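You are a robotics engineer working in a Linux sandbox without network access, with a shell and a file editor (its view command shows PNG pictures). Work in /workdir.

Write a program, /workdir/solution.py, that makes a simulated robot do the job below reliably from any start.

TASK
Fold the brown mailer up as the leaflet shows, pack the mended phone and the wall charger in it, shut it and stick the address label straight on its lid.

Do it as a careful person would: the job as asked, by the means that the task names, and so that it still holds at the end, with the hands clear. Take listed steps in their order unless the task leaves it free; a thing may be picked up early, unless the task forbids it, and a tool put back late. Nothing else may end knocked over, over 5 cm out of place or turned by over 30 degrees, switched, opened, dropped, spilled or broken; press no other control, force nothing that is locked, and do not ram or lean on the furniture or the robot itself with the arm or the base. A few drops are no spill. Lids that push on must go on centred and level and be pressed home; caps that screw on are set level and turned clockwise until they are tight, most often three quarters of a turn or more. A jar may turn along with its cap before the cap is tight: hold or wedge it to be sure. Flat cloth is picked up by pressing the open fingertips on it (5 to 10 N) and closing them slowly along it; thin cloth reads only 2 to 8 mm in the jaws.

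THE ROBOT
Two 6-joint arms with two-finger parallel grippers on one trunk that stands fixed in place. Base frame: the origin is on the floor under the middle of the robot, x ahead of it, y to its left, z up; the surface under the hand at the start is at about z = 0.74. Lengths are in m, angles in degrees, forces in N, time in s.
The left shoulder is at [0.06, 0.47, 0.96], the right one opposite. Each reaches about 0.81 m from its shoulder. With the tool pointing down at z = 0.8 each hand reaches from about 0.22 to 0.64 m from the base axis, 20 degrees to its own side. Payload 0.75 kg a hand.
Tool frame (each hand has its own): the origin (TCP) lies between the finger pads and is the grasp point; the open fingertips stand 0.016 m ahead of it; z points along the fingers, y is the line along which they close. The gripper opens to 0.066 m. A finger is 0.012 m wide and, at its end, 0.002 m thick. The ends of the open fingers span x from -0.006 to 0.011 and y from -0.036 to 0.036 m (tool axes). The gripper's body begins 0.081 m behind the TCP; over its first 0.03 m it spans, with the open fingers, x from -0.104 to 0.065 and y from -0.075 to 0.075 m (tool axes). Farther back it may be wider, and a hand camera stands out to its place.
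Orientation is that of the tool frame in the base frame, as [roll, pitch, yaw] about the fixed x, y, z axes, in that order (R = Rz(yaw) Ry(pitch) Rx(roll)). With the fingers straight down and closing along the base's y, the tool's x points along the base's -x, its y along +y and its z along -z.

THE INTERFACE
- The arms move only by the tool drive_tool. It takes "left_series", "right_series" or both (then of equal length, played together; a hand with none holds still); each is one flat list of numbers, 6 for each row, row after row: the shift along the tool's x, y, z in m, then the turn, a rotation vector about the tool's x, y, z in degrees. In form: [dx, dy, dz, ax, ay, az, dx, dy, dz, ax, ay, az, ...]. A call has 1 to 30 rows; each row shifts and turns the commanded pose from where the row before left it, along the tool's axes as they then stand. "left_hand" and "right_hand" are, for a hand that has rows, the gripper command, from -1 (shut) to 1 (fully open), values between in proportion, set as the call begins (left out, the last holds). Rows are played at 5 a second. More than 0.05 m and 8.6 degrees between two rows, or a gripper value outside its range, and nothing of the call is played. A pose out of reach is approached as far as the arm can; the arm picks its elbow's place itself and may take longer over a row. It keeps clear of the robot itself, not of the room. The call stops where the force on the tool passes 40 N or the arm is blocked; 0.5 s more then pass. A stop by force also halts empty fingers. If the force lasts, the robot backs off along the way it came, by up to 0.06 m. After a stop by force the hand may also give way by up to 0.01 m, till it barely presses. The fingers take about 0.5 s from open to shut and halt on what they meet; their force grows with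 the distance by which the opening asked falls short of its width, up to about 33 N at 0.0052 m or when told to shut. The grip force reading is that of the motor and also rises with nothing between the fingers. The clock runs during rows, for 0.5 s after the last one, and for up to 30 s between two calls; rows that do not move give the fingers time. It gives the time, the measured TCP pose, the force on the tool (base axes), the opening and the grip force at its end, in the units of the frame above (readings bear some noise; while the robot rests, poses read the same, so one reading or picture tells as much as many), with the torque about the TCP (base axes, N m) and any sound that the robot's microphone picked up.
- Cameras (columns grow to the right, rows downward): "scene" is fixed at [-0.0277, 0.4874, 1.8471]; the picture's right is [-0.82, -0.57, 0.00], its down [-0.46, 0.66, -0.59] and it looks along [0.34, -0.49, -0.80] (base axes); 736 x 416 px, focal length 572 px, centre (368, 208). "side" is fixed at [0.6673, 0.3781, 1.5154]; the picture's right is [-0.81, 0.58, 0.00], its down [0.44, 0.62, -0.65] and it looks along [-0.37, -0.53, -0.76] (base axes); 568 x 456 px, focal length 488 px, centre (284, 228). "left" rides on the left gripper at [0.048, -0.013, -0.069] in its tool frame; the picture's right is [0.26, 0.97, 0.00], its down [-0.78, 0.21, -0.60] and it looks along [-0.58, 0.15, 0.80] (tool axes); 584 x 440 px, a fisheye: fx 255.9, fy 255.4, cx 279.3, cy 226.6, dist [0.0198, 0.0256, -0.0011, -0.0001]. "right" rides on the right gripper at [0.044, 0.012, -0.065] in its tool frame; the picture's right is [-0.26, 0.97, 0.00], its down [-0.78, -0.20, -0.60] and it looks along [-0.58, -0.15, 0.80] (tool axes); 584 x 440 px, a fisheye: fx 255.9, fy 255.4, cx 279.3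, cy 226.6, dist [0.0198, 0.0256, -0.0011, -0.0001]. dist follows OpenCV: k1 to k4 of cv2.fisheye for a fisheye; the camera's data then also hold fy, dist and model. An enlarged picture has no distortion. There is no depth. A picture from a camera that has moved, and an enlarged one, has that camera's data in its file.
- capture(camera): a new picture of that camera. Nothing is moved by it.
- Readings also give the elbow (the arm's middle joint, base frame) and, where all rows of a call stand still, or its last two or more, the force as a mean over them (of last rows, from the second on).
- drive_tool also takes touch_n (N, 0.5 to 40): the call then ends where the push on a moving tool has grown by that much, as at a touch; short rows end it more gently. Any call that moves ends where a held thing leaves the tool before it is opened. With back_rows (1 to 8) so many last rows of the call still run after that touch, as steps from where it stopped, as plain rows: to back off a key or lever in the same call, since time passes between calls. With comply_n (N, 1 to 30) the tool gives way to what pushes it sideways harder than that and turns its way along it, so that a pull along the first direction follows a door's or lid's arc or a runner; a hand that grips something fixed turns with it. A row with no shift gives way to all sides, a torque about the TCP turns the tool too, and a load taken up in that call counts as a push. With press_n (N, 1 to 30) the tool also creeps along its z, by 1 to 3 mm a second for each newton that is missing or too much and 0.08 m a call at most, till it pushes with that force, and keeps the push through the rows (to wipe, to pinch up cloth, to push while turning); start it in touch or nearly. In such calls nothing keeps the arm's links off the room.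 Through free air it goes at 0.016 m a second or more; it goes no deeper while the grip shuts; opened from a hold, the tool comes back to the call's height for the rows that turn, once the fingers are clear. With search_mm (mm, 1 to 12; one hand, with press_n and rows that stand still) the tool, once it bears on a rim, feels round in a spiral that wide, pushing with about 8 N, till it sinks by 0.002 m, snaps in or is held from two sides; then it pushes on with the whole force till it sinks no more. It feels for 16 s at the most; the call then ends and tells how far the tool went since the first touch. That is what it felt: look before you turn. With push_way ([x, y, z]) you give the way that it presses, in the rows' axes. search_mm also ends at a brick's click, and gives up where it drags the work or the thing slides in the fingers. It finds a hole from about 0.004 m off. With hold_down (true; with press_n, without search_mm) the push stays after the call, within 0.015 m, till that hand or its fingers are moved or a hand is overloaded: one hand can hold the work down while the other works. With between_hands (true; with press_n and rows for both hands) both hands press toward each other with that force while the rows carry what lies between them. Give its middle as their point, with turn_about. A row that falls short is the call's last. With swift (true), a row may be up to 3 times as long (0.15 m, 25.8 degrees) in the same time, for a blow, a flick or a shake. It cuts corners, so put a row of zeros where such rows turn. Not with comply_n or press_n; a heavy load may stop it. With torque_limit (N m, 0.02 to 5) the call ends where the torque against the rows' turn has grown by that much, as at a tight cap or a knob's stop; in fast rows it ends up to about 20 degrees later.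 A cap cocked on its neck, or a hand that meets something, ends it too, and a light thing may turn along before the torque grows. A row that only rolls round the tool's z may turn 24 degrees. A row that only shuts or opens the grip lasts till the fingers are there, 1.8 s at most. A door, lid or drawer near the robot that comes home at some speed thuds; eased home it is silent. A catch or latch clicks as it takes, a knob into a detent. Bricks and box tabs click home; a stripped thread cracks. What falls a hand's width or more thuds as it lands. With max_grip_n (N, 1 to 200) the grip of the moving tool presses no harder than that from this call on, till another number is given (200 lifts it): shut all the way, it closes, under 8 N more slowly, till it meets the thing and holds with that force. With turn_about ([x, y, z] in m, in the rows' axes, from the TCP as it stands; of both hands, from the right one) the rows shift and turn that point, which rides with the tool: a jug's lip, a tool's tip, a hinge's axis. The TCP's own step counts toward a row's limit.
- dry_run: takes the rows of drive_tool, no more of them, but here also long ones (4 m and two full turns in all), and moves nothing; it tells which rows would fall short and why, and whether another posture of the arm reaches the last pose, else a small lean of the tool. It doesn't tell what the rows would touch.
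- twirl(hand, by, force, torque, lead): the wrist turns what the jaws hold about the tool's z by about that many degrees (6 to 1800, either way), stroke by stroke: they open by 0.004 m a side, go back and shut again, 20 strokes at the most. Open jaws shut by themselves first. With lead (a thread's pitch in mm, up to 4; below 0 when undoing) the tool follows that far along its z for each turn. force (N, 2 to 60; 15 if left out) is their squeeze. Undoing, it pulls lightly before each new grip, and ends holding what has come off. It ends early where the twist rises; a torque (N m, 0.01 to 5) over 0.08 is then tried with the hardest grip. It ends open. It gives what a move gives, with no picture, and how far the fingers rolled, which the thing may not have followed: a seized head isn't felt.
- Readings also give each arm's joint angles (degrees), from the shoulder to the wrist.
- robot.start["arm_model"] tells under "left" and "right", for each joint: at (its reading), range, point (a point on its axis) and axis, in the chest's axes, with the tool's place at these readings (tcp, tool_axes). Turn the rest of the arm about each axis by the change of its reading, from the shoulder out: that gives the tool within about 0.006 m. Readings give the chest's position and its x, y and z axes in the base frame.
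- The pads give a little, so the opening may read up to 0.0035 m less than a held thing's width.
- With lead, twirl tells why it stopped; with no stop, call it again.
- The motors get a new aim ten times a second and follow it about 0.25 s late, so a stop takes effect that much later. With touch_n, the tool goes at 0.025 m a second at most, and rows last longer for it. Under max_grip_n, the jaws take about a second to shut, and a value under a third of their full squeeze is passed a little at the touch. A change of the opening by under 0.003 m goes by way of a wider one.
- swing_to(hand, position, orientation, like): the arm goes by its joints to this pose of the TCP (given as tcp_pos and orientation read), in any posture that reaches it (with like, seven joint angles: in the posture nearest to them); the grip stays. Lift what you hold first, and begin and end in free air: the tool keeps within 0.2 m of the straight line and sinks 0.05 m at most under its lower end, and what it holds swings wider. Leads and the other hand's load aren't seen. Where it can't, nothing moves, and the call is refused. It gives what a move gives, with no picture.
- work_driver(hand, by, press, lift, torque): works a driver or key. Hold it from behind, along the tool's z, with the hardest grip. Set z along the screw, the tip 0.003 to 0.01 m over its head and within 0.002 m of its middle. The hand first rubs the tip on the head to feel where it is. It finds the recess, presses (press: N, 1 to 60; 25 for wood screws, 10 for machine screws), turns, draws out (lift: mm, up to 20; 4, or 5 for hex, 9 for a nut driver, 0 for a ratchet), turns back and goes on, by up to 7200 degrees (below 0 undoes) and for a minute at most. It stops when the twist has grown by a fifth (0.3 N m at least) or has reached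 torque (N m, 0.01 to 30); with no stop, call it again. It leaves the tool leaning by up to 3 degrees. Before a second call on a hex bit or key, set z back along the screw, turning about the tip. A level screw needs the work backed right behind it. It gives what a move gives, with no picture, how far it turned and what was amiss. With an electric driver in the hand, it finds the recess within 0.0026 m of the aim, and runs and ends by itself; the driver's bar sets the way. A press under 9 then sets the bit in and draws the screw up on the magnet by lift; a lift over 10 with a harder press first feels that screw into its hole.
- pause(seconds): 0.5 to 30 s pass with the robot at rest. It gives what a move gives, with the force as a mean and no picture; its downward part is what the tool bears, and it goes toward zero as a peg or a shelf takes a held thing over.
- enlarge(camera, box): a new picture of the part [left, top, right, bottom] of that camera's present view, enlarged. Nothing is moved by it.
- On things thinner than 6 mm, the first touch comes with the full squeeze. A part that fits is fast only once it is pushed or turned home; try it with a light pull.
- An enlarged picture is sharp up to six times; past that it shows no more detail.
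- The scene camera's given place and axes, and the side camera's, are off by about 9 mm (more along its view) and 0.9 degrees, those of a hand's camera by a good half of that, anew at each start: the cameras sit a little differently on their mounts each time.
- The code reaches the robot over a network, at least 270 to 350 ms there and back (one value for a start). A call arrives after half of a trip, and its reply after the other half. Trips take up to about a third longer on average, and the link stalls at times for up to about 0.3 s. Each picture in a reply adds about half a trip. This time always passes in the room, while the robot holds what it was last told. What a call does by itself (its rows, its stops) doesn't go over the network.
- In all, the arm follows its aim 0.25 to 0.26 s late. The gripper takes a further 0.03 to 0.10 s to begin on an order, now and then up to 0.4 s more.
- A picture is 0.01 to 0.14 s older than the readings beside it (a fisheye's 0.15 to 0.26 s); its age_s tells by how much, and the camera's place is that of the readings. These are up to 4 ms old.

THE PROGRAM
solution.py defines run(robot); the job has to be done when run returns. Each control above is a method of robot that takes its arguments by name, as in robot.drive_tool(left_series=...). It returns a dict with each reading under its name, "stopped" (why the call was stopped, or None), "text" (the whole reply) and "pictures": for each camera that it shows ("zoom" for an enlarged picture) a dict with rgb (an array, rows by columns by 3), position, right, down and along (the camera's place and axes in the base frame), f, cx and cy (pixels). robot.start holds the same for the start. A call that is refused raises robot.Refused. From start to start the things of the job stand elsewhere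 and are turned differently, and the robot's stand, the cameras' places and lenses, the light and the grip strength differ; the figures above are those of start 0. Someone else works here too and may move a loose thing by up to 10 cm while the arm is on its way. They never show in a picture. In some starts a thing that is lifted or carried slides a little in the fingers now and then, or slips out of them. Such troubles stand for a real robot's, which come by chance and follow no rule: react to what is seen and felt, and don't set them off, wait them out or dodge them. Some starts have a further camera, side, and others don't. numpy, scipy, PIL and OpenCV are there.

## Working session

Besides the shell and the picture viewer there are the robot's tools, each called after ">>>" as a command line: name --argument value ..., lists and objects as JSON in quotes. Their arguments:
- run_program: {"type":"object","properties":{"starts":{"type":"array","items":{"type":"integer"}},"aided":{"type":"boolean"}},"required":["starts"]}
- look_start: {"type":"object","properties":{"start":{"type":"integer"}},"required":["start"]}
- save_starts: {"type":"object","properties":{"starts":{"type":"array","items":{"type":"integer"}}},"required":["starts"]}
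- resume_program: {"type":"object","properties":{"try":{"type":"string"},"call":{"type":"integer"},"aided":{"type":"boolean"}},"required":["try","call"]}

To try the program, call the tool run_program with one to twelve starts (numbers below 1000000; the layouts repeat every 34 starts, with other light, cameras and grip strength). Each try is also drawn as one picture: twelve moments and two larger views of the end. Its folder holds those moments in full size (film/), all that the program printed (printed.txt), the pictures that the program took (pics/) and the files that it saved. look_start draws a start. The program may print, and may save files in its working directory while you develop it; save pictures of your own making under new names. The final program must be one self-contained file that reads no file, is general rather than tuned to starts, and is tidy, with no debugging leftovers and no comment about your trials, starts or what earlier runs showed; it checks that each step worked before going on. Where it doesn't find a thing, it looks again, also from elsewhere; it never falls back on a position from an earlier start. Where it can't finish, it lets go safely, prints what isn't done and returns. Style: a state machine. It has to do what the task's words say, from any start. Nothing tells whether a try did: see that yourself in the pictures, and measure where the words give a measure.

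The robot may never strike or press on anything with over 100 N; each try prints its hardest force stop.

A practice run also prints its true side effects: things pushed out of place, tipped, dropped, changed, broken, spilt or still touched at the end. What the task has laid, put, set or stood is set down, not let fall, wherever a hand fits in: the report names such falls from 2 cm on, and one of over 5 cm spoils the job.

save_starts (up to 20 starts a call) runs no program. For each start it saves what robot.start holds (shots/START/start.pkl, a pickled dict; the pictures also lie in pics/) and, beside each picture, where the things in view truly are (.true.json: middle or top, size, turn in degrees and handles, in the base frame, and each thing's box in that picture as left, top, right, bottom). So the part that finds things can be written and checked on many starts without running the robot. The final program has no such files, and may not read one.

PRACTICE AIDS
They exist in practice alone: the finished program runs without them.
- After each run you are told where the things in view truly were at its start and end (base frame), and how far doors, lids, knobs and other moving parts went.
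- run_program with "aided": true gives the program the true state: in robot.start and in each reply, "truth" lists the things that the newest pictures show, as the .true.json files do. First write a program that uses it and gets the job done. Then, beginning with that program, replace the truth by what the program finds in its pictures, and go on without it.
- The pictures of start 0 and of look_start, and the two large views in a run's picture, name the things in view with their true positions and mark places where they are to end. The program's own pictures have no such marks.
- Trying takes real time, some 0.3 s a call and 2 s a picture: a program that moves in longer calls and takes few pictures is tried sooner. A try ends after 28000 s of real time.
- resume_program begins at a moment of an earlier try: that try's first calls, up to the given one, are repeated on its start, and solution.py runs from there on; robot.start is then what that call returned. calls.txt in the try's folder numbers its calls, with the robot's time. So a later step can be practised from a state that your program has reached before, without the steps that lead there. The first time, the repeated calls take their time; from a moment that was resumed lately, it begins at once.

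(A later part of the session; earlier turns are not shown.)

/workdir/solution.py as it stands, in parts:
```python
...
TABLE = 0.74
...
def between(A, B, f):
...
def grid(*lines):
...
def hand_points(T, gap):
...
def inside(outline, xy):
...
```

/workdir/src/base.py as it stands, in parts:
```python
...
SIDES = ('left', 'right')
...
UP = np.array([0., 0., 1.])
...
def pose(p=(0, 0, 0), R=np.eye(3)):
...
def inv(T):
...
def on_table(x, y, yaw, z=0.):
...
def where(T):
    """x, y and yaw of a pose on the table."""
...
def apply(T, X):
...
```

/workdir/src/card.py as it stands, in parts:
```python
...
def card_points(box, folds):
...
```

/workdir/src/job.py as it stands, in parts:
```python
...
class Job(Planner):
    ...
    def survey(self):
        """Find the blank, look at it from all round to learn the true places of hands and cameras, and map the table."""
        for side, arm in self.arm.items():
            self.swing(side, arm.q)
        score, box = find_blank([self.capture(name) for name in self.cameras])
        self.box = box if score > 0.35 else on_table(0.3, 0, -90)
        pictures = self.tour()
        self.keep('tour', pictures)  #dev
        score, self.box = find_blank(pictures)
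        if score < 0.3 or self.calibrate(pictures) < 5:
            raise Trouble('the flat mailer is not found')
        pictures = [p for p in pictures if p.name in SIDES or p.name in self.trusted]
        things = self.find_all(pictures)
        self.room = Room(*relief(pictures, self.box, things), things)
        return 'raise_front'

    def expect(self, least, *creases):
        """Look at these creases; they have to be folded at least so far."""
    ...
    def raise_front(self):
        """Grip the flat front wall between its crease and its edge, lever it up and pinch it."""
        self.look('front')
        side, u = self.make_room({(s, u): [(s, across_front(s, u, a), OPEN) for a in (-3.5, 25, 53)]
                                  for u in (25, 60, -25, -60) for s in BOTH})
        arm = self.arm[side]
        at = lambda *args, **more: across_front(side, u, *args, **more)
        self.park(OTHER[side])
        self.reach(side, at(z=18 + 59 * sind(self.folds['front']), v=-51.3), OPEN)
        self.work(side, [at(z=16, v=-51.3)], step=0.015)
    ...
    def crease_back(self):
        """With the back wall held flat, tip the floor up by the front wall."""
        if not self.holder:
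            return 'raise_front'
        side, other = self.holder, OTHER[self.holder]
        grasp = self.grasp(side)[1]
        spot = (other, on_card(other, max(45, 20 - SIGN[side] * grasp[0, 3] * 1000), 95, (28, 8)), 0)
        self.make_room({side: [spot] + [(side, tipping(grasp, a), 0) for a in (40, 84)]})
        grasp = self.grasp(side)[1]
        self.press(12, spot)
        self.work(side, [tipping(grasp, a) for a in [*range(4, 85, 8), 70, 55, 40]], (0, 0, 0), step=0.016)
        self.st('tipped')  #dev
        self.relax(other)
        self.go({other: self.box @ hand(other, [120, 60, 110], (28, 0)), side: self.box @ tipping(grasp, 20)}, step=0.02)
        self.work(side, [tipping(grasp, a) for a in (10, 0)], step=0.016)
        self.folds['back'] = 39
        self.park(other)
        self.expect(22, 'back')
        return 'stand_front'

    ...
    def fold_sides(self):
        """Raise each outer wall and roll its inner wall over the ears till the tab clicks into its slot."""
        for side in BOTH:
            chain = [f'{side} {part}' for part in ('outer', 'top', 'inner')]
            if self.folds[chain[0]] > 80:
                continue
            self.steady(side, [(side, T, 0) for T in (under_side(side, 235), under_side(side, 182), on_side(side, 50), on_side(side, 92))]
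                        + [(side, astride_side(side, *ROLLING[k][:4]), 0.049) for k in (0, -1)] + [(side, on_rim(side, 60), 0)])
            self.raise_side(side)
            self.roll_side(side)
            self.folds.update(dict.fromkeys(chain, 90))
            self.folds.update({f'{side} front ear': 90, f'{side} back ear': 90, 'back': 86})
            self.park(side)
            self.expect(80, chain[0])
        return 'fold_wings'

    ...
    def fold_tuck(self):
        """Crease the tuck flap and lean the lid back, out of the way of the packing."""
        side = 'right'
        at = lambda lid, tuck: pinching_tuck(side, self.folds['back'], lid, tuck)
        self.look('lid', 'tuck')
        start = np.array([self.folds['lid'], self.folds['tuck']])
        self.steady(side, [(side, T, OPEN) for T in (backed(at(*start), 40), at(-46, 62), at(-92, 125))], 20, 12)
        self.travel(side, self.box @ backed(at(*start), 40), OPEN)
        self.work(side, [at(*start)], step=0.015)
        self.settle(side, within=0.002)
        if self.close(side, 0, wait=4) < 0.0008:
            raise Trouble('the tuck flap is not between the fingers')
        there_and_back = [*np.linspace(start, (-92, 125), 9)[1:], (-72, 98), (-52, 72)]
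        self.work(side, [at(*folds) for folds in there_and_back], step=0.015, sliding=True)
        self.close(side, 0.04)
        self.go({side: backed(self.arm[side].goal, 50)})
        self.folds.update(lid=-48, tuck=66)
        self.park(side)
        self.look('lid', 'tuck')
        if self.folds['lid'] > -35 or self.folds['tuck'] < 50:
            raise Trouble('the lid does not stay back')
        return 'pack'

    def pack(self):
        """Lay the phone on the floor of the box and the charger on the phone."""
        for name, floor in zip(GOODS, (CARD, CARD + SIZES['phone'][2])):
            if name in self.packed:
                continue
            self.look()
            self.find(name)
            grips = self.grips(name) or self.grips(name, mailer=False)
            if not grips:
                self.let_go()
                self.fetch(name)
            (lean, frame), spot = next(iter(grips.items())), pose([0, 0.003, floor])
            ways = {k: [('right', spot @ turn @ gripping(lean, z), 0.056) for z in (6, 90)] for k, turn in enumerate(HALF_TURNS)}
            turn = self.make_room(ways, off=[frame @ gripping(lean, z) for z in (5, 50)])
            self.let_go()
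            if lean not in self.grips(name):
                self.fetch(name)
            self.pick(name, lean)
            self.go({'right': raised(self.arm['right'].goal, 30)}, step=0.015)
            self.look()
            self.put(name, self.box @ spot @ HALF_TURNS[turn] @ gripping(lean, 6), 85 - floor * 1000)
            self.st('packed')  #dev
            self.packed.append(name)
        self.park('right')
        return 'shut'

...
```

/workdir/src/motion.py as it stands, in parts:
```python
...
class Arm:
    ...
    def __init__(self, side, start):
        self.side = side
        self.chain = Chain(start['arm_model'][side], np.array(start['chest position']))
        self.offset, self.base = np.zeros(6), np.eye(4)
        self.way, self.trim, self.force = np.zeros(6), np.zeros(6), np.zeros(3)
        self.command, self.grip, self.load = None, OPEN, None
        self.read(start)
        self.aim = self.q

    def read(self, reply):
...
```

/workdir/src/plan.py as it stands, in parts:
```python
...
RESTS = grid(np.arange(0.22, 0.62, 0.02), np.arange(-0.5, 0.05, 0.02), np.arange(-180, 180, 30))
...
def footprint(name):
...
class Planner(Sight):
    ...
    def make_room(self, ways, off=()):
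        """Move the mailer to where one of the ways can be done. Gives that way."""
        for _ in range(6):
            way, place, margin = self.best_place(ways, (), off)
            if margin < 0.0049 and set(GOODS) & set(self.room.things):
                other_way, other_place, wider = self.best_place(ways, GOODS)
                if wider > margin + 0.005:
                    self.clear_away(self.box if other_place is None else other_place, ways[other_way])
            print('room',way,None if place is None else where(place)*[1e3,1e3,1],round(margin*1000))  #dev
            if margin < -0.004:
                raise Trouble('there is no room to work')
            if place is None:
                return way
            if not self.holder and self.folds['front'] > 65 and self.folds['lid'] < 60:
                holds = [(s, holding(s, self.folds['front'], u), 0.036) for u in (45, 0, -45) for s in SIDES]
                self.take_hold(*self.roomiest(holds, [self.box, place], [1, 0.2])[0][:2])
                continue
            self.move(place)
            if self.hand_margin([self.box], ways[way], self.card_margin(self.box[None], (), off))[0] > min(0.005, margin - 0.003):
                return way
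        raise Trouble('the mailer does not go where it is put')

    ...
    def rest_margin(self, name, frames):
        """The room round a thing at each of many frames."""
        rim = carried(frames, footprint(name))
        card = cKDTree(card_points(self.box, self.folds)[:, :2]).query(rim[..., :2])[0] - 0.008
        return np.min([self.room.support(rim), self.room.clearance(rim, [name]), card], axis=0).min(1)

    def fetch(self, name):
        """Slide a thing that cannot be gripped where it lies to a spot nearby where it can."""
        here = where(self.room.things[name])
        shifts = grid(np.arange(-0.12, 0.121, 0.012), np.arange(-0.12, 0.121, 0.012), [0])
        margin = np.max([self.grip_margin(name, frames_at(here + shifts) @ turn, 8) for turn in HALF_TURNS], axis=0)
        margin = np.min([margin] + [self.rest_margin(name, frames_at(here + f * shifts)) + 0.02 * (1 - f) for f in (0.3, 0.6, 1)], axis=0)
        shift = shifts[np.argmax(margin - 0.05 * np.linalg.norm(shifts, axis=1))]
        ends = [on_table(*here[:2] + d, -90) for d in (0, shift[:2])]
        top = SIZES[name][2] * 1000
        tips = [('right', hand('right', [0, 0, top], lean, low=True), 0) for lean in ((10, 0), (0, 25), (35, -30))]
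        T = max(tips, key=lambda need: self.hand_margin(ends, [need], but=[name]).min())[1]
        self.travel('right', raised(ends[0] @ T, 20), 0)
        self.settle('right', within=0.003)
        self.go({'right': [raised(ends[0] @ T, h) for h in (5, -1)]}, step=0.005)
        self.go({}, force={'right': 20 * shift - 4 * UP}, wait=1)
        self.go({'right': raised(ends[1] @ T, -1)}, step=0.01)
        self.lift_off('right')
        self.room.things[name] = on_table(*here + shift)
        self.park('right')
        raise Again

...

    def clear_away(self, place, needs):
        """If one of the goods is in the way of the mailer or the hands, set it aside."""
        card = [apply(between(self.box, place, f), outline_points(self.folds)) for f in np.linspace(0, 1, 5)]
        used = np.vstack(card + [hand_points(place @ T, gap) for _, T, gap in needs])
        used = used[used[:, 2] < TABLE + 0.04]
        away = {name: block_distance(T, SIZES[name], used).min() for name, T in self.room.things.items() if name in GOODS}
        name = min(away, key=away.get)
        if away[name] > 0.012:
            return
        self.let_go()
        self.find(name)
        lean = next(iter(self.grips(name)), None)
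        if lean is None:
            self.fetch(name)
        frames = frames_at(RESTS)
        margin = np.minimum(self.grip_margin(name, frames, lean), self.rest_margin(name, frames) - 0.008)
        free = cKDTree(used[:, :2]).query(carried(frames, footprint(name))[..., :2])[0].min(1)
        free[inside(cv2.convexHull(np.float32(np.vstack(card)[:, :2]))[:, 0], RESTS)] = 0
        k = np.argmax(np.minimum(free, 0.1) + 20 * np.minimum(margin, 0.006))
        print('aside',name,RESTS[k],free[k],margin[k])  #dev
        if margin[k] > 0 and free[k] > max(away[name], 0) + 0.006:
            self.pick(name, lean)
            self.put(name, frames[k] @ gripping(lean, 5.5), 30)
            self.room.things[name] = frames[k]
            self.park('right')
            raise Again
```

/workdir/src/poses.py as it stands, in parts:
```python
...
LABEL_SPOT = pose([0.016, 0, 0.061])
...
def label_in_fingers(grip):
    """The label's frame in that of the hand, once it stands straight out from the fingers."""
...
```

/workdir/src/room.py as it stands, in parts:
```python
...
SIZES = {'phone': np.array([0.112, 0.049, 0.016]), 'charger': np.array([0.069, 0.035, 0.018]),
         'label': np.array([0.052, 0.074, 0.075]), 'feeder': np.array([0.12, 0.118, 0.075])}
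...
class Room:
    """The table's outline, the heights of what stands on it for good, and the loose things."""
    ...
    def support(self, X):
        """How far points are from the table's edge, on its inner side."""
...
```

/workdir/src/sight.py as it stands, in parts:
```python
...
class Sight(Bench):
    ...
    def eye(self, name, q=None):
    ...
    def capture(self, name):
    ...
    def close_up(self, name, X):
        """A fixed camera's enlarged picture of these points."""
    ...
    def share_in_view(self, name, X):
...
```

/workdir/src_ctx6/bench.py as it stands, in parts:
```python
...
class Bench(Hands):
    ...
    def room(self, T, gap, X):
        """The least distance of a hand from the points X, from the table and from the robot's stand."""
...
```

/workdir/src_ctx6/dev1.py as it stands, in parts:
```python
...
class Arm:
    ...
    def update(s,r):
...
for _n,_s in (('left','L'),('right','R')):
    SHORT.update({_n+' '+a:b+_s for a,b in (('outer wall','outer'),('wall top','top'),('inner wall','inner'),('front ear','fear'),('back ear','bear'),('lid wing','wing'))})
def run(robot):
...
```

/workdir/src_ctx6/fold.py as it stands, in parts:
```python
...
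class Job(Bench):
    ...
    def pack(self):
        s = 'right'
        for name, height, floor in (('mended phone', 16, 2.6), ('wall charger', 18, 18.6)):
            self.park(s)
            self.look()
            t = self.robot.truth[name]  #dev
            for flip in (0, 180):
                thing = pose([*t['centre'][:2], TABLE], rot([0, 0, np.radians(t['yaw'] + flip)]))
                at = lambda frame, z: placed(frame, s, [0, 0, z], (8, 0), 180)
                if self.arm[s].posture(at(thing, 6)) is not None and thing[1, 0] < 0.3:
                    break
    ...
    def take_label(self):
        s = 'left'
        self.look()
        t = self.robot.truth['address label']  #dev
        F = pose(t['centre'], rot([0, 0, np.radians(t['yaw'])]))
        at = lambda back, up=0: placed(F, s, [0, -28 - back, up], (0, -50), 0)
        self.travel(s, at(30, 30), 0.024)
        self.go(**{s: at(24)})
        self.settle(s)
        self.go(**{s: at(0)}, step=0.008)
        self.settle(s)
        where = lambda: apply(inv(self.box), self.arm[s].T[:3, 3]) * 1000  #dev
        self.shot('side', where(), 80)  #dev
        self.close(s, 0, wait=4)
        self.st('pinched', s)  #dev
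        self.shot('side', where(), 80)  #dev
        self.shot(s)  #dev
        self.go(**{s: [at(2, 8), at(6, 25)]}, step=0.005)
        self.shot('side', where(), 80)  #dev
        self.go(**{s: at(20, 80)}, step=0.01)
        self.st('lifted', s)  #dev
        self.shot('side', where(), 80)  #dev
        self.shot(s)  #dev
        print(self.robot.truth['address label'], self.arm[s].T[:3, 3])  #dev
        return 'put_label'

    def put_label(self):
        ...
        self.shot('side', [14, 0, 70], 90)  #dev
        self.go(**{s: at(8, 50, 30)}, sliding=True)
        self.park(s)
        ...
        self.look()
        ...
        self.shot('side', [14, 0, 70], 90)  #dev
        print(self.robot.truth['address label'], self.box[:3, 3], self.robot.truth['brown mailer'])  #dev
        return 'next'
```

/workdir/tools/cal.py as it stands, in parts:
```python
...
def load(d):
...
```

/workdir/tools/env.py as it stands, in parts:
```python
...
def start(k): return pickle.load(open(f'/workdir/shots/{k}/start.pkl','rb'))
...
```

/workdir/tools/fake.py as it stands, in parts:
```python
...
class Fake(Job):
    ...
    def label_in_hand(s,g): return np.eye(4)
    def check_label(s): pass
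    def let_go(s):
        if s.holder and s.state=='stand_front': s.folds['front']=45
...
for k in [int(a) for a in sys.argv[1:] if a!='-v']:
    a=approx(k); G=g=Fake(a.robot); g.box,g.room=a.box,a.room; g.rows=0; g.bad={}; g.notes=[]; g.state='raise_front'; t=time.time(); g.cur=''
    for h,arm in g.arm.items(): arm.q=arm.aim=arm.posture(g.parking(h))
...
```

```bash
cd /workdir; cat >> src/sight.py <<'E'

    def pictures_of(self, X, hands=SIDES):
        """Pictures from these hands' cameras, and from the fixed ones that have the points in view."""
        return [self.capture(side) for side in hands] + [self.close_up(c, X) for c in self.trusted if self.share_in_view(c, X) > 0.25]
E
cat > src/dev5.py <<'E'

import pickle,zlib,time,traceback,sys
np.set_printoptions(precision=1,suppress=True,linewidth=170)
_out=[]; _print=print
def print(*a): _out.append(' '.join(str(x) for x in a))
SHORT={'back wall':'back','front wall':'front','tuck flap':'tuck','lid':'lid'}
for _n in SIDES: SHORT.update({_n+' '+a:_n+' '+b for a,b in (('outer wall','outer'),('wall top','top'),('inner wall','inner'),('front ear','front ear'),('back ear','back ear'),('lid wing','wing'))})
LONG={'phone':'mended phone','charger':'wall charger','label':'address label'}
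def abbr(k): return k.replace('left ','L').replace('right ','R').replace('front ear','fear').replace('back ear','bear')
class Spy:
    def __init__(s,robot):
        s.r=robot; s.start=robot.start; s.Refused=robot.Refused; s.truth={}; s.when={}; s.n=0; s.t=0; s.note(robot.start); s.snaps={}; s.looks=[]; s.log=[]
        if 'arm_model' not in s.start: s.start={**s.start,**pickle.loads(zlib.decompress(RESUME[2]))}
    def note(s,r):
        for t in r.get('truth') or []: n=t['name'].replace('brown mailer ',''); s.truth[n]=t; s.when[n]=s.n
        if 't' in r: s.t=r['t']
        for k in r:
            if 'sound' in k or 'heard' in k: print(f'  #{s.n} SOUND',r[k])
        if r.get('stopped'): print(f'  #{s.n} STOP',r['stopped'][:90])
    def __getattr__(s,n):
        def f(**k):
            r=getattr(s.r,n)(**k); s.n+=1; s.note(r); s.log.append((s.n,n,k,{a:b for a,b in r.items() if a not in('pictures','text','truth')})); return r
        return f
    def ang(s,since=-1): return {SHORT[k]:v['now'] for k,v in s.truth.items() if k in SHORT and s.when[k]>=since}
    def box(s):
        m=s.truth['brown mailer']; A=[];Bp=[]; last=max(s.when[n] for n in s.truth if n in SHORT or n=='brown mailer')
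        for n,t in s.truth.items():
            if s.when[n]<last: continue
            sg=-1 if 'left' in n else 1; n=n.replace('left ','').replace('right ','')
            c={'outer wall':(88.3,0),'back wall':(0,51.5),'front wall':(0,-51.5)}.get(n)
            if c: A.append((sg*c[0]/1000,c[1]/1000)); Bp.append(t['pivot'][:2])
            if n=='brown mailer': A.append((0,0)); Bp.append(t['centre'][:2])
        if len(A)<3: return on_table(*m['centre'][:2],m['yaw'])
        A=np.array(A)@[1,1j];Bp=np.array(Bp)@[1,1j]; a=np.angle(np.sum((Bp-Bp.mean())*np.conj(A-A.mean()))); t=Bp.mean()-A.mean()*np.exp(1j*a)
        return on_table(t.real,t.imag,np.degrees(a))
    def thing(s,n): t=s.truth[LONG[n]]; return on_table(*t['centre'][:2],t['yaw'])
_Job=Job
class Job(_Job):
    def __init__(s,robot):
        _Job.__init__(s,robot); s.D=np.eye(4); s.shown={}; s.now='survey'
        if RESUME:
            d=pickle.loads(zlib.decompress(RESUME[1])); robot.n=RESUME[0]; robot.truth=d.pop('truth'); robot.when=dict.fromkeys(robot.truth,0); robot.note(robot.start)
            for h,a in d.pop('arms').items(): s.arm[h].__dict__.update(a)
            things=d.pop('things'); s.__dict__.update(d); s.room=Room(*s.relief,things)
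        s.aided=bool(robot.truth)
    def snap(s):
        if s.room: s.robot.snaps[s.robot.n]=zlib.compress(pickle.dumps({**{k:v for k,v in s.__dict__.items() if k not in ('arm','robot','room','cameras')},'truth':s.robot.truth,'things':s.room.things,
            'arms':{h:{k:v for k,v in a.__dict__.items() if k!='chain'} for h,a in s.arm.items()}}))
    def picture(s,name,data):
        p=_Job.picture(s,name,data); p.n=s.robot.n; p.meta={k:v for k,v in data.items() if k!='rgb'}; return p
    def keep(s,kind,P,**k):
        r=s.robot; t={'box':s.D@r.box(),'folds':r.ang(),'fresh':list(r.ang(P[0].n)),'things':{n:r.truth.get(l) for n,l in LONG.items()},'D':s.D,'tilt':r.truth['brown mailer']['tilt']} if s.aided else None
        r.looks.append(dict(kind=kind,state=s.now,pics=[(p.n,p.name,p.q,p.T,np.float32(p.balls),p.meta) for p in P],box=s.box,folds=dict(s.folds),truth=t,holder=s.holder,
            things=dict(s.room.things) if s.room else {},hands={h:(a.T,a.gap) for h,a in s.arm.items()},**k))
    def calibrate(s,P):
        n=_Job.calibrate(s,P)
        if s.aided: s.D=s.box@inv(s.robot.box())
        print('cal',n,s.trusted,(where(s.box)-where(inv(s.D)@s.box))*[1e3,1e3,1]); s.keep('cal',P); return n
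    def st(s,tag='',*hs):
        o=''; r=s.robot; s.snap()
        for h in hs or SIDES:
            a=s.arm[h]; g=(inv(s.box)@a.goal)[:3,3]*1000; p=(inv(s.box)@a.T)[:3,3]*1000
            o+=f" {h[0]} {p[0]:.0f},{p[1]:.0f},{p[2]:.0f} e({p[0]-g[0]:.0f},{p[1]-g[1]:.0f},{p[2]-g[2]:.0f}) g{a.gap*1000:.1f}/{a.squeeze:.0f}"
        print(f" #{r.n} {abbr(tag)}{o}",s.news())
    def news(s):
        if not s.aided: return ''
        r=s.robot; D=where(inv(s.box)@s.D@r.box())*[1e3,1e3,1]; tilt=r.truth['brown mailer']['tilt']; new={k:v for k,v in r.ang().items() if abs(v-s.shown.get(k,0))>2}; s.shown.update(new)
        return (f"box({D[0]:.0f},{D[1]:.0f},{D[2]:.0f}{',t%d'%tilt if tilt else ''}) " if abs(D).max()>1.5 or tilt else '')+' '.join(f"{abbr(k)}={v:.0f}" for k,v in new.items())
E
cat > src/truth5.py <<'E'
    def look(s,*creases,near=None):
        P=s.pictures_of(card_points(s.box,s.folds)); s.keep('look',P,creases=creases,near=near); n=s.news()
        if n: print(f'  #{s.robot.n} look',n)
        s.box=s.D@s.robot.box(); s.folds.update(s.robot.ang(P[0].n))
    def find_all(s,P):
        th={n:s.D@s.robot.thing(n) for n in LONG}; th['feeder']=th['label']@pose([0,.045,0]); return th
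    def find(s,name,near=None):
        P=s.pictures_of(apply(s.room.things[name],footprint(name))+SIZES[name]*UP); s.keep('find',P,name=name,near=near)
        T=s.room.things[name]=s.D@s.robot.thing(name)
        if name=='label': s.room.things['feeder']=T@pose([0,.045,0])
        return T
    def label_in_hand(s,grip):
        P=s.pictures_of(apply(s.box@LABEL_SPOT,footprint('label'))); s.keep('inhand',P,grip=grip); t=s.robot.truth['address label']
        print('inhand',apply(inv(s.arm['left'].T@label_in_fingers(grip))@s.D,t['centre'])*1000,t['yaw']-where(inv(s.D)@s.box)[2]); return np.eye(4)
    def check_label(s):
        P=s.pictures_of(apply(s.box@LABEL_SPOT,footprint('label'))); s.keep('stuck',P); t=s.robot.truth['address label']
        print('label',apply(inv(s.robot.box()),t['centre'])*1000,t['yaw']-where(s.robot.box())[2],t['size'])
    def check_packed(s,name,T):
        P=s.pictures_of(apply(T,footprint(name))); s.keep('packed',P,name=name,T=T); t=s.robot.truth[LONG[name]]
        print('packed',apply(inv(s.robot.box()),t['centre'])*1000,round(t['yaw']-where(s.robot.box())[2]),t['tilt'])
E
cat > src/run5.py <<'E'
def _wrap(name):
    f=getattr(Job,name)
    def g(s):
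        if name!='recover': s.now=name; s.snap(); print(f'== #{s.robot.n} t{s.robot.t:.0f} {name}')
        if name==STOP: raise SystemExit
        try: return f(s)
        except (Trouble,s.robot.Refused) as e: print('  !!',[(x.name,x.lineno) for x in traceback.extract_tb(e.__traceback__)][1:4],s.news()); raise
    setattr(Job,name,g)
for _n in 'survey raise_front crease_back stand_front stand_back fold_ears fold_sides fold_wings fold_tuck pack shut stick_label press_label recover'.split(): _wrap(_n)
if RESUME: Job.survey=lambda s:START or s.now
_Room=Room.__init__
def _room(s,table,heights,things): _Room(s,table,heights,things); JOBS[-1].relief=table,np.float16(heights)
Room.__init__=_room; JOBS=[]; _ji=Job.__init__
def _jinit(s,robot): JOBS.append(s); _ji(s,robot)
Job.__init__=_jinit; _run=run
def run(robot):
    robot=Spy(robot)
    try: _run(robot); print(f'== #{robot.n} t{robot.t:.0f} end',{abbr(k):round(v) for k,v in robot.ang().items()})
    except SystemExit: pass
    except Exception: print([(f.name,f.lineno) for f in traceback.extract_tb(sys.exc_info()[2])][1:],repr(sys.exc_info()[1])[:200])
    finally:
        keep={k:v for k,v in robot.start.items() if k in('arm_model','chest position')}; keep['pictures']={c:{**v,'rgb':v['rgb']*0} for c,v in JOBS[-1].cameras.items()}
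        pickle.dump((robot.log,robot.looks),open('log.pkl','wb')); pickle.dump((robot.snaps,zlib.compress(pickle.dumps(keep))),open('snaps.pkl','wb')); open('out.txt','w').write('\n'.join(_out)+'\n')
E
cat > mk.sh <<'E'
# sh mk.sh truth|eyes STOP [RUN CALL [START]]
cd /workdir
python3 - "$2" "$3" "$4" "$5" <<'P' > /tmp/resume.py
import sys,glob,pickle
print('STOP=%r; START=%r'%(sys.argv[1],sys.argv[4]))
if sys.argv[2]:
    n=int(sys.argv[3]); snaps,keep=pickle.load(open(glob.glob('runs/'+sys.argv[2]+'*')[0]+'/snaps.pkl','rb')); print('RESUME=',(n,snaps[n],keep))
else: print('RESUME=None')
P
cd src; cat base.py motion.py shape.py card.py room.py eyes.py $(ls track.py things.py 2>/dev/null) poses.py bench.py sight.py plan.py job.py /tmp/resume.py dev5.py ${1}5.py run5.py > ../solution.py; cd ..; python3 -m py_compile solution.py
E
python3 - <<'E'
s=open('/workdir/src/job.py').read().replace("            self.st('packed')  #dev\n","            self.check_packed(name, self.box @ spot)\n")
open('/workdir/src/job.py','w').write(s)
s=open('/workdir/tools/fake.py').read().replace("    def check_label(s): pass","    def check_label(s): pass\n    def check_packed(s,*a): pass");open('/workdir/tools/fake.py','w').write(s)
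E
mkdir -p old; mv src/dev[0-4].py src/kin0.py src/prim0.py src/vis0.py src/cal12.py src/fold.py old/
sleep 200; cat /tmp/o1 /tmp/o2 | cut -c1-380
```

```text
4 686s cpu122 ['r12/5', 'fetch charger'] {}
31 659s cpu122 ['fetch charger'] {}
0 682s cpu78 [] {'fold_ears/fold_ears:l:stand': -4}
22 730s cpu77 ['aside charger'] {}
13 697s cpu71 ['aside charger', 'r10/-1'] {}
25 653s cpu215 ['r19/-3', 'fetch phone', 'fetch charger', 'fetch charger', 'fetch charger', 'fetch charger', 'fetch charger', 'fetch charger', 'LOOP'] {}
32 719s cpu108 ['aside phone', 'fetch charger'] {}
16 712s cpu81 ['aside phone', 'r10/0'] {}
15 690s cpu80 ['aside phone'] {}
2 673s cpu47 [] {}
```

```bash
cd /workdir; ls src; export OMP_NUM_THREADS=1 OPENBLAS_NUM_THREADS=1; sed -i "s/        ends = \[on_table(\*here\[:2\] + d, -90)/        print('fetch',name,here*[1e3,1e3,1],shift*1e3,round(margin.max()*1000))  #dev\n&/" src/plan.py; timeout 500 python3 tools/fake.py 25 -v | grep -A22 -m1 "^    pack"
```

```text
base.py
bench.py
card.py
dev5.py
eyes.py
job.py
motion.py
plan.py
poses.py
room.py
run5.py
shape.py
sight.py
truth5.py
    pack
    fetch phone [ 239. -210.  -55.] [ 36. -48.   0.] 16
    pack
    room 0 None 13
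    room 0 [ 287.5 -200.   -90. ] 16
    room 0 None 5
    fetch charger [514. -84. -16.] [-0. -0.  0.] -8
    pack
    room 0 [ 287.5 -200.   -90. ] 16
    room 0 None 5
    fetch charger [514. -84. -16.] [-0. -0.  0.] -8
    pack
    room 0 [ 287.5 -200.   -90. ] 16
    room 0 None 5
    fetch charger [514. -84. -16.] [-0. -0.  0.] -8
    pack
    room 0 [ 287.5 -200.   -90. ] 16
    room 0 None 5
    fetch charger [514. -84. -16.] [-0. -0.  0.] -8
    pack
    room 0 [ 287.5 -200.   -90. ] 16
    room 0 None 5
    fetch charger [514. -84. -16.] [-0. -0.  0.] -8
```

```bash
cd /workdir; python3 - <<'E'
s=open('/workdir/src/plan.py').read()
old=s[s.index("    def clear_away("):s.index("        used = used[used[:, 2] < TABLE + 0.04]")]
s=s.replace(old,'''    def clear_away(self, used):
        """If one of the goods lies near these points, set it aside."""
''')
s=s.replace("        free[inside(cv2.convexHull(np.float32(np.vstack(card)[:, :2]))[:, 0], RESTS)] = 0\n","")
s=s.replace('''                    self.clear_away(self.box if other_place is None else other_place, ways[other_way])
''','''                    end = self.box if other_place is None else other_place
                    self.clear_away(np.vstack([card_points(between(self.box, end, f), self.folds) for f in np.linspace(0, 1, 5)]
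                                              + [hand_points(end @ T, gap) for _, T, gap in ways[other_way]]))
''').replace("np.min([self.room.support(rim), self","np.min([self.room.support(rim) - 0.006, self")
open('/workdir/src/plan.py','w').write(s)
s=open('/workdir/src/job.py').read()
s=s.replace('''        return 'raise_front'

    def expect(''','''        return 'clear_table'

    def clear_table(self):
        """Set aside goods that lie close to the blank or where the open lid will be."""
        self.clear_away(np.vstack([card_points(self.box, self.folds), grid(np.arange(0.3, 0.58, 0.012), np.arange(-0.12, 0.2, 0.012), [TABLE])]))
        return 'raise_front'

    def expect(''')
open('/workdir/src/job.py','w').write(s)
E
sed -i "s/g.state='raise_front'; t=/g.state='clear_table'; t=/" tools/fake.py; sed -i "s/'survey raise_front/'survey clear_table raise_front/" src/run5.py
export OMP_NUM_THREADS=1 OPENBLAS_NUM_THREADS=1; (timeout 560 python3 tools/fake.py 25 4 31 24 13 > /tmp/o1 & timeout 560 python3 tools/fake.py 32 22 26 21 5 > /tmp/o2; wait); cat /tmp/o1 /tmp/o2 | cut -c1-380; sh mk.sh truth ''; wc -l solution.py
```

```text
25 701s cpu120 ['aside charger', 'fetch phone'] {}
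4 706s cpu128 ['aside charger', 'aside phone'] {'fold_ears/fold_ears:l:obst': -2, 'fold_ears/travel:l:obst': -2}
31 659s cpu109 ['fetch charger'] {}
24 701s cpu57 ['aside phone', 'fetch charger', 'aside charger', 'r10/-1'] {}
32 735s cpu120 ['aside charger', 'aside phone', 'crease_back:m-2'] {'crease_back/carry:l:stand': -2}
22 741s cpu117 ['aside charger'] {}
26 672s cpu71 ['aside phone', 'r10/3'] {}
21 725s cpu46 ['stick_label:m0', 'r11/6'] {}
5 692s cpu45 [] {}
2017 solution.py
```

>>> run_program --starts '[12,9,22,25,0]' --aided true

```text
start 12: the program ran to its end; ended at 801 s after 524 calls; force stops 2, the hardest at 53 N; side effects: none; picture: runs/072_start12/film.png
truly, at the start (base frame, m): brown mailer middle [0.332, -0.066, 0.741], turned -85.0 degrees; mended phone middle [0.288, -0.341, 0.748], turned -37.0 degrees; brown mailer inside top [0.336, -0.066, 0.743], turned -85.0 degrees; wall charger middle [0.555, -0.262, 0.749], turned -54.0 degrees; address label middle [0.515, 0.187, 0.815], turned -56.0 degrees; brown mailer left outer wall middle [0.321, 0.051, 0.741], turned to -0.0 degrees (shut 90.0, open 0.0); brown mailer left wall top middle [0.318, 0.084, 0.741], turned to -0.0 degrees (shut 90.0, open 0.0); brown mailer left back ear middle [0.401, 0.048, 0.741], turned to 0.0 degrees (shut 90.0, open 0.0); brown mailer left inner wall middle [0.315, 0.116, 0.741], turned to -0.0 degrees (shut 90.0, open 0.0); brown mailer left front ear middle [0.243, 0.034, 0.741], turned to -0.0 degrees (shut 90.0, open 0.0); brown mailer left lid wing middle [0.483, 0.046, 0.741], turned to 0.0 degrees (shut 90.0, open 0.0); brown mailer back wall middle [0.412, -0.059, 0.741], turned to -0.0 degrees (shut 90.0, open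 0.0); brown mailer front wall middle [0.251, -0.073, 0.741], turned to 0.0 degrees (shut 90.0, open 0.0); brown mailer right inner wall middle [0.348, -0.248, 0.741], turned to -0.0 degrees (shut 90.0, open 0.0); brown mailer right wall top middle [0.345, -0.217, 0.741], turned to -0.0 degrees (shut 90.0, open 0.0); brown mailer right outer wall middle [0.342, -0.184, 0.741], turned to -0.0 degrees (shut 90.0, open 0.0)
truly, at the end (base frame, m): brown mailer middle [0.439, -0.004, 0.742], turned -93.0 degrees; mended phone middle [0.288, -0.341, 0.748], turned -37.0 degrees; brown mailer inside top [0.443, -0.004, 0.743], turned -93.0 degrees; wall charger middle [0.555, -0.262, 0.749], turned -54.0 degrees; address label middle [0.515, 0.187, 0.815], turned -56.0 degrees; brown mailer right inner wall middle [0.433, -0.132, 0.822], turned to 1.4 degrees (shut 90.0, open 0.0); brown mailer right wall top middle [0.433, -0.13, 0.79], turned to 35.1 degrees (shut 90.0, open 0.0); black plug middle [0.261, 0.322, 0.746], turned 180.0 degrees; brown mailer right front ear middle [0.402, -0.087, 0.772], turned to 89.6 degrees (shut 90.0, open 0.0); brown mailer right outer wall middle [0.434, -0.111, 0.764], turned to 49.9 degrees (shut 90.0, open 0.0); white plug middle [0.316, 0.357, 0.744], turned 180.0 degrees; brown mailer left front ear middle [0.411, 0.087, 0.772], turned to 80.8 degrees (shut 90.0, open 0.0); brown mailer left inner wall middle [0.449, 0.179, 0.742], turned to 0.7 degrees (shut 90.0, open 0.0); brown mailer right lid wing middle [0.51, -0.106, 0.848], turned to 1.4 degrees (shut 90.0, open 0.0); brown mailer left wall top middle [0.447, 0.147, 0.742], turned to 0.5 degrees (shut 90.0, open 0.0); brown mailer right back ear middle [0.472, -0.096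, 0.774], turned to 74.4 degrees (shut 90.0, open 0.0)
truly, parts that move: brown mailer left outer wall turns from 90 (shut) to 0 (open) degrees: -0 at the start, -1 to 5.5 on the way, -0.1 at the end; brown mailer left wall top turns from 90 (shut) to 0 (open) degrees: -0 at the start, -1.2 to 3 on the way, 0.5 at the end; brown mailer left back ear turns from 90 (shut) to 0 (open) degrees: 0 at the start, -27.7 to 149 on the way, 77 at the end; brown mailer left inner wall turns from 90 (shut) to 0 (open) degrees: -0 at the start, -0.1 to 1.9 on the way, 0.7 at the end; brown mailer left front ear turns from 90 (shut) to 0 (open) degrees: -0 at the start, -30.7 to 157.1 on the way, 80.8 at the end; brown mailer left lid wing turns from 90 (shut) to 0 (open) degrees: 0 at the start, 0 to 13.7 on the way, 13.5 at the end; brown mailer back wall turns from 90 (shut) to 0 (open) degrees: -0 at the start, -0.1 to 149.4 on the way, 75.3 at the end; brown mailer front wall turns from 90 (shut) to 0 (open) degrees: 0 at the start, 0 to 148.1 on the way, 81.9 at the end

start 9: the program ran to its end; ended at 1487 s after 1050 calls; force stops 0; side effects: none; picture: runs/072_start9/film.png
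truly, at the start (base frame, m): brown mailer middle [0.317, -0.05, 0.741], turned -101.0 degrees; mended phone middle [0.291, -0.351, 0.748], turned 130.0 degrees; brown mailer inside top [0.321, -0.051, 0.743], turned -101.0 degrees; wall charger middle [0.452, -0.292, 0.749], turned 128.0 degrees; address label middle [0.407, 0.222, 0.815], turned -101.0 degrees; brown mailer left front ear middle [0.26, 0.071, 0.741], turned to -0.0 degrees (shut 90.0, open 0.0); brown mailer left outer wall middle [0.34, 0.066, 0.741], turned to -0.0 degrees (shut 90.0, open 0.0); brown mailer front wall middle [0.238, -0.035, 0.741], turned to 0.0 degrees (shut 90.0, open 0.0); brown mailer left wall top middle [0.347, 0.098, 0.741], turned to -0.0 degrees (shut 90.0, open 0.0); brown mailer left inner wall middle [0.353, 0.129, 0.741], turned to -0.0 degrees (shut 90.0, open 0.0); brown mailer right inner wall middle [0.282, -0.23, 0.741], turned to -0.0 degrees (shut 90.0, open 0.0); brown mailer left back ear middle [0.416, 0.04, 0.741], turned to 0.0 degrees (shut 90.0, open 0.0); brown mailer back wall middle [0.397, -0.066, 0.741], turned to -0.0 degrees (shut 90.0, open 0.0); brown mailer right back ear middle [0.374, -0.171, 0.741], turned to 0.0 degrees (shut 90.0, open 0.0); brown mailer right lid wing middle [0.456, -0.178, 0.741], turned to 0.0 degrees (shut 90.0, open 0.0); brown mailer right wall top middle [0.288, -0.198, 0.741], turned to -0.0 degrees (shut 90.0, open 0.0)
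truly, at the end (base frame, m): brown mailer middle [0.365, -0.08, 0.742], turned -131.0 degrees; mended phone middle [0.291, -0.351, 0.748], turned 130.0 degrees; brown mailer inside top [0.368, -0.083, 0.743], turned -131.0 degrees; wall charger middle [0.404, -0.38, 0.749], turned 1.0 degrees; address label middle [0.407, 0.222, 0.815], turned -101.0 degrees; brown mailer right back ear middle [0.355, -0.213, 0.742], turned to 0.1 degrees (shut 90.0, open 0.0); brown mailer right inner wall middle [0.245, -0.218, 0.742], turned to -0.0 degrees (shut 90.0, open 0.0); brown mailer right wall top middle [0.266, -0.194, 0.742], turned to 0.2 degrees (shut 90.0, open 0.0); brown mailer right lid wing middle [0.422, -0.26, 0.742], turned to 0.2 degrees (shut 90.0, open 0.0); brown mailer left front ear middle [0.376, 0.053, 0.742], turned to 1.0 degrees (shut 90.0, open 0.0); label feeder middle [0.452, 0.213, 0.777], turned -101.0 degrees; brown mailer right outer wall middle [0.288, -0.169, 0.742], turned to 0.1 degrees (shut 90.0, open 0.0); brown mailer front wall middle [0.305, -0.027, 0.742], turned to 0.0 degrees (shut 90.0, open 0.0); brown mailer left outer wall middle [0.443, 0.009, 0.742], turned to 0.3 degrees (shut 90.0, open 0.0); brown mailer left wall top middle [0.465, 0.033, 0.742], turned to 0.1 degrees (shut 90.0, open 0.0); black plug middle [0.211, 0.322, 0.746], turned 180.0 degrees
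truly, parts that move: brown mailer left front ear turns from 90 (shut) to 0 (open) degrees: -0 at the start, -0 to 1.1 on the way, 1 at the end; brown mailer left outer wall turns from 90 (shut) to 0 (open) degrees: -0 at the start, -0 to 0.8 on the way, 0.3 at the end; brown mailer front wall turns from 90 (shut) to 0 (open) degrees: 0 at the start, 0 to 0.2 on the way, 0 at the end; brown mailer left wall top turns from 90 (shut) to 0 (open) degrees: -0 at the start, -0 to 0.4 on the way, 0.1 at the end; brown mailer left inner wall turns from 90 (shut) to 0 (open) degrees: -0 at the start, -0.1 to -0 on the way, -0.1 at the end; brown mailer right inner wall turns from 90 (shut) to 0 (open) degrees: -0 at the start, -0.1 to -0 on the way, -0 at the end; brown mailer left back ear turns from 90 (shut) to 0 (open) degrees: 0 at the start, 0 to 0.5 on the way, 0.4 at the end; brown mailer back wall turns from 90 (shut) to 0 (open) degrees: -0 at the start, -0.2 to 0.1 on the way, -0 at the end

start 22: the program ran to its end; ended at 613 s after 416 calls; force stops 0; side effects: none; picture: runs/072_start22/film.png
truly, at the start (base frame, m): brown mailer middle [0.286, 0.028, 0.741], turned -82.0 degrees; mended phone middle [0.325, -0.262, 0.748], turned -119.0 degrees; brown mailer inside top [0.29, 0.029, 0.743], turned -82.0 degrees; wall charger middle [0.53, -0.127, 0.749], turned 90.0 degrees; address label middle [0.462, 0.247, 0.815], turned -94.0 degrees; brown mailer right inner wall middle [0.312, -0.153, 0.741], turned to -0.0 degrees (shut 90.0, open 0.0); brown mailer right wall top middle [0.307, -0.121, 0.741], turned to -0.0 degrees (shut 90.0, open 0.0); brown mailer left back ear middle [0.35, 0.146, 0.741], turned to 0.0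 degrees (shut 90.0, open 0.0); brown mailer right outer wall middle [0.303, -0.089, 0.741], turned to -0.0 degrees (shut 90.0, open 0.0); brown mailer left outer wall middle [0.27, 0.145, 0.741], turned to -0.0 degrees (shut 90.0, open 0.0); brown mailer back wall middle [0.366, 0.04, 0.741], turned to -0.0 degrees (shut 90.0, open 0.0); brown mailer left wall top middle [0.265, 0.178, 0.741], turned to -0.0 degrees (shut 90.0, open 0.0); brown mailer left lid wing middle [0.431, 0.148, 0.741], turned to 0.0 degrees (shut 90.0, open 0.0); brown mailer right back ear middle [0.38, -0.067, 0.741], turned to 0.0 degrees (shut 90.0, open 0.0); brown mailer right front ear middle [0.222, -0.089, 0.741], turned to -0.0 degrees (shut 90.0, open 0.0); brown mailer left inner wall middle [0.261, 0.209, 0.741], turned to -0.0 degrees (shut 90.0, open 0.0)
truly, at the end (base frame, m): brown mailer middle [0.363, -0.009, 0.742], turned -130.0 degrees; mended phone middle [0.325, -0.262, 0.748], turned -119.0 degrees; brown mailer inside top [0.366, -0.011, 0.743], turned -130.0 degrees; wall charger middle [0.442, -0.283, 0.749], turned 179.0 degrees; address label middle [0.487, 0.221, 0.815], turned -77.0 degrees; brown mailer right back ear middle [0.355, -0.142, 0.742], turned to 0.1 degrees (shut 90.0, open 0.0); brown mailer right inner wall middle [0.246, -0.149, 0.742], turned to -0.1 degrees (shut 90.0, open 0.0); brown mailer right wall top middle [0.266, -0.124, 0.742], turned to -0.1 degrees (shut 90.0, open 0.0); brown mailer left front ear middle [0.371, 0.125, 0.742], turned to 0.1 degrees (shut 90.0, open 0.0); brown mailer right lid wing middle [0.423, -0.187, 0.742], turned to 0.1 degrees (shut 90.0, open 0.0); brown mailer right outer wall middle [0.287, -0.099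, 0.742], turned to 0.2 degrees (shut 90.0, open 0.0); brown mailer front wall middle [0.302, 0.043, 0.742], turned to 0.1 degrees (shut 90.0, open 0.0); brown mailer left wall top middle [0.46, 0.107, 0.742], turned to 0.0 degrees (shut 90.0, open 0.0); brown mailer left outer wall middle [0.439, 0.082, 0.742], turned to 0.2 degrees (shut 90.0, open 0.0); brown mailer left inner wall middle [0.481, 0.131, 0.742], turned to -0.1 degrees (shut 90.0, open 0.0); brown mailer right front ear middle [0.233, -0.04, 0.742], turned to 0.5 degrees (shut 90.0, open 0.0)
truly, parts that move: brown mailer right inner wall turns from 90 (shut) to 0 (open) degrees: -0 at the start, -0.1 to -0 on the way, -0.1 at the end; brown mailer right wall top turns from 90 (shut) to 0 (open) degrees: -0 at the start, -0.2 to -0 on the way, -0.1 at the end; brown mailer left back ear turns from 90 (shut) to 0 (open) degrees: 0 at the start, 0 to 0.7 on the way, 0.6 at the end; brown mailer right outer wall turns from 90 (shut) to 0 (open) degrees: -0 at the start, -0 to 0.4 on the way, 0.2 at the end; brown mailer left outer wall turns from 90 (shut) to 0 (open) degrees: -0 at the start, -0 to 0.5 on the way, 0.2 at the end; brown mailer back wall turns from 90 (shut) to 0 (open) degrees: -0 at the start, -0.1 to -0 on the way, -0 at the end; brown mailer left wall top turns from 90 (shut) to 0 (open) degrees: -0 at the start, -0 to 0.5 on the way, 0 at the end; brown mailer left lid wing turns from 90 (shut) to 0 (open) degrees: 0 at the start, 0 to 0.3 on the way, 0.3 at the end

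start 25: the program ran to its end; ended at 1453 s after 1017 calls; force stops 0; side effects: none; picture: runs/072_start25/film.png
truly, at the start (base frame, m): brown mailer middle [0.326, 0.076, 0.741], turned -74.0 degrees; mended phone middle [0.239, -0.21, 0.748], turned -55.0 degrees; brown mailer inside top [0.33, 0.077, 0.743], turned -74.0 degrees; wall charger middle [0.514, -0.084, 0.749], turned -16.0 degrees; address label middle [0.391, 0.346, 0.815], turned -95.0 degrees; brown mailer right wall top middle [0.368, -0.069, 0.741], turned to -0.0 degrees (shut 90.0, open 0.0); brown mailer right inner wall middle [0.377, -0.1, 0.741], turned to -0.0 degrees (shut 90.0, open 0.0); brown mailer right outer wall middle [0.359, -0.038, 0.741], turned to -0.0 degrees (shut 90.0, open 0.0); brown mailer right front ear middle [0.28, -0.05, 0.741], turned to -0.0 degrees (shut 90.0, open 0.0); brown mailer right back ear middle [0.432, -0.005, 0.741], turned to 0.0 degrees (shut 90.0, open 0.0); label feeder middle [0.437, 0.342, 0.777], turned -95.0 degrees; brown mailer front wall middle [0.248, 0.053, 0.741], turned to 0.0 degrees (shut 90.0, open 0.0); brown mailer left back ear middle [0.372, 0.201, 0.742], turned to 0.0 degrees (shut 90.0, open 0.0); brown mailer left lid wing middle [0.452, 0.215, 0.742], turned to 0.0 degrees (shut 90.0, open 0.0); brown mailer left wall top middle [0.283, 0.22, 0.742], turned to -0.0 degrees (shut 90.0, open 0.0); brown mailer left inner wall middle [0.274, 0.251, 0.742], turned to -0.0 degrees (shut 90.0, open 0.0)
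truly, at the end (base frame, m): brown mailer middle [0.353, -0.006, 0.742], turned -45.0 degrees; mended phone middle [0.239, -0.21, 0.748], turned -55.0 degrees; brown mailer inside top [0.356, -0.003, 0.743], turned -45.0 degrees; wall charger middle [0.324, -0.283, 0.749], turned 179.0 degrees; address label middle [0.391, 0.346, 0.815], turned -95.0 degrees; brown mailer right front ear middle [0.379, -0.131, 0.763], turned to 0.3 degrees (shut 90.0, open 0.0); brown mailer left back ear middle [0.333, 0.126, 0.742], turned to 0.7 degrees (shut 90.0, open 0.0); brown mailer left lid wing middle [0.397, 0.177, 0.742], turned to 0.8 degrees (shut 90.0, open 0.0); brown mailer left inner wall middle [0.224, 0.123, 0.742], turned to -0.0 degrees (shut 90.0, open 0.0); brown mailer left wall top middle [0.246, 0.101, 0.742], turned to 0.1 degrees (shut 90.0, open 0.0); brown mailer left outer wall middle [0.269, 0.077, 0.742], turned to 0.0 degrees (shut 90.0, open 0.0); brown mailer front wall middle [0.303, -0.056, 0.764], turned to 48.8 degrees (shut 90.0, open 0.0); label feeder middle [0.437, 0.342, 0.777], turned -95.0 degrees; brown mailer left front ear middle [0.227, 0.02, 0.763], turned to 0.5 degrees (shut 90.0, open 0.0); brown mailer right outer wall middle [0.436, -0.09, 0.742], turned to -0.0 degrees (shut 90.0, open 0.0); brown mailer back wall middle [0.41, 0.051, 0.741], turned to 0.1 degrees (shut 90.0, open 0.0)
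truly, parts that move: brown mailer right wall top turns from 90 (shut) to 0 (open) degrees: -0 at the start, -0 to 0.4 on the way, 0.1 at the end; brown mailer right inner wall turns from 90 (shut) to 0 (open) degrees: -0 at the start, -0.1 to -0 on the way, -0 at the end; brown mailer right outer wall turns from 90 (shut) to 0 (open) degrees: -0 at the start, -0.1 to 0.9 on the way, -0 at the end; brown mailer right front ear turns from 90 (shut) to 0 (open) degrees: -0 at the start, -0 to 0.4 on the way, 0.3 at the end; brown mailer right back ear turns from 90 (shut) to 0 (open) degrees: 0 at the start, 0 to 0.6 on the way, 0.6 at the end; brown mailer front wall turns from 90 (shut) to 0 (open) degrees: 0 at the start, 0 to 87.1 on the way, 48.8 at the end; brown mailer left back ear turns from 90 (shut) to 0 (open) degrees: 0 at the start, 0 to 0.9 on the way, 0.7 at the end; brown mailer left lid wing turns from 90 (shut) to 0 (open) degrees: 0 at the start, 0 to 0.9 on the way, 0.8 at the end

start 0: the program ran to its end; ended at 940 s after 615 calls; force stops 3, the hardest at 54 N; side effects: none; picture: runs/072_start0/film.png
truly, at the start (base frame, m): brown mailer middle [0.319, -0.069, 0.741], turned -73.0 degrees; mended phone middle [0.405, -0.342, 0.748], turned 44.0 degrees; brown mailer inside top [0.322, -0.068, 0.743], turned -73.0 degrees; wall charger middle [0.541, -0.329, 0.749], turned -3.0 degrees; address label middle [0.442, 0.202, 0.815], turned -89.0 degrees; brown mailer left back ear middle [0.362, 0.057, 0.741], turned to 0.0 degrees (shut 90.0, open 0.0); brown mailer left outer wall middle [0.283, 0.043, 0.741], turned to -0.0 degrees (shut 90.0, open 0.0); brown mailer left wall top middle [0.273, 0.075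, 0.741], turned to -0.0 degrees (shut 90.0, open 0.0); brown mailer left inner wall middle [0.264, 0.105, 0.741], turned to -0.0 degrees (shut 90.0, open 0.0); brown mailer left lid wing middle [0.442, 0.073, 0.741], turned to 0.0 degrees (shut 90.0, open 0.0); brown mailer back wall middle [0.396, -0.045, 0.741], turned to -0.0 degrees (shut 90.0, open 0.0); brown mailer left front ear middle [0.21, 0.009, 0.741], turned to -0.0 degrees (shut 90.0, open 0.0); brown mailer lid middle [0.472, -0.021, 0.741], turned to -0.0 degrees (shut 90.0, open 0.0); label feeder middle [0.488, 0.203, 0.777], turned -89.0 degrees; brown mailer front wall middle [0.242, -0.093, 0.741], turned to 0.0 degrees (shut 90.0, open 0.0); brown mailer tuck flap middle [0.544, 0.002, 0.741], turned to -0.0 degrees (shut 90.0, open 0.0)
truly, at the end (base frame, m): brown mailer middle [0.329, -0.019, 0.741], turned -96.0 degrees; mended phone middle [0.405, -0.342, 0.748], turned 44.0 degrees; brown mailer inside top [0.333, -0.019, 0.743], turned -96.0 degrees; wall charger middle [0.541, -0.329, 0.749], turned -3.0 degrees; address label middle [0.442, 0.202, 0.815], turned -89.0 degrees; brown mailer right wall top middle [0.317, -0.142, 0.791], turned to 54.7 degrees (shut 90.0, open 0.0); brown mailer right inner wall middle [0.319, -0.119, 0.812], turned to 36.5 degrees (shut 90.0, open 0.0); brown mailer right lid wing middle [0.389, -0.124, 0.849], turned to 0.8 degrees (shut 90.0, open 0.0); brown mailer left lid wing middle [0.409, 0.072, 0.849], turned to -0.7 degrees (shut 90.0, open 0.0); brown mailer left inner wall middle [0.347, 0.163, 0.744], turned to 1.2 degrees (shut 90.0, open 0.0); brown mailer right outer wall middle [0.319, -0.125, 0.765], turned to 51.8 degrees (shut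 90.0, open 0.0); brown mailer left wall top middle [0.344, 0.131, 0.742], turned to 1.2 degrees (shut 90.0, open 0.0); brown mailer right front ear middle [0.287, -0.104, 0.772], turned to 81.4 degrees (shut 90.0, open 0.0); brown mailer left front ear middle [0.305, 0.073, 0.772], turned to 79.3 degrees (shut 90.0, open 0.0); brown mailer right back ear middle [0.355, -0.108, 0.773], turned to 86.6 degrees (shut 90.0, open 0.0); brown mailer left outer wall middle [0.341, 0.098, 0.742], turned to 0.4 degrees (shut 90.0, open 0.0)
truly, parts that move: brown mailer left back ear turns from 90 (shut) to 0 (open) degrees: 0 at the start, -28 to 150.6 on the way, 77 at the end; brown mailer left outer wall turns from 90 (shut) to 0 (open) degrees: -0 at the start, -1.1 to 5.8 on the way, 0.4 at the end; brown mailer left wall top turns from 90 (shut) to 0 (open) degrees: -0 at the start, -1.1 to 2.7 on the way, 1.2 at the end; brown mailer left inner wall turns from 90 (shut) to 0 (open) degrees: -0 at the start, -0.1 to 2.3 on the way, 1.2 at the end; brown mailer left lid wing turns from 90 (shut) to 0 (open) degrees: 0 at the start, -0.9 to 8.3 on the way, -0.7 at the end; brown mailer back wall turns from 90 (shut) to 0 (open) degrees: -0 at the start, -0 to 150.1 on the way, 80.3 at the end; brown mailer left front ear turns from 90 (shut) to 0 (open) degrees: -0 at the start, -28 to 154.6 on the way, 79.3 at the end; brown mailer lid turns from 90 (shut) to 0 (open) degrees: -0 at the start, -1 to 8.3 on the way, -0.2 at the end
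```

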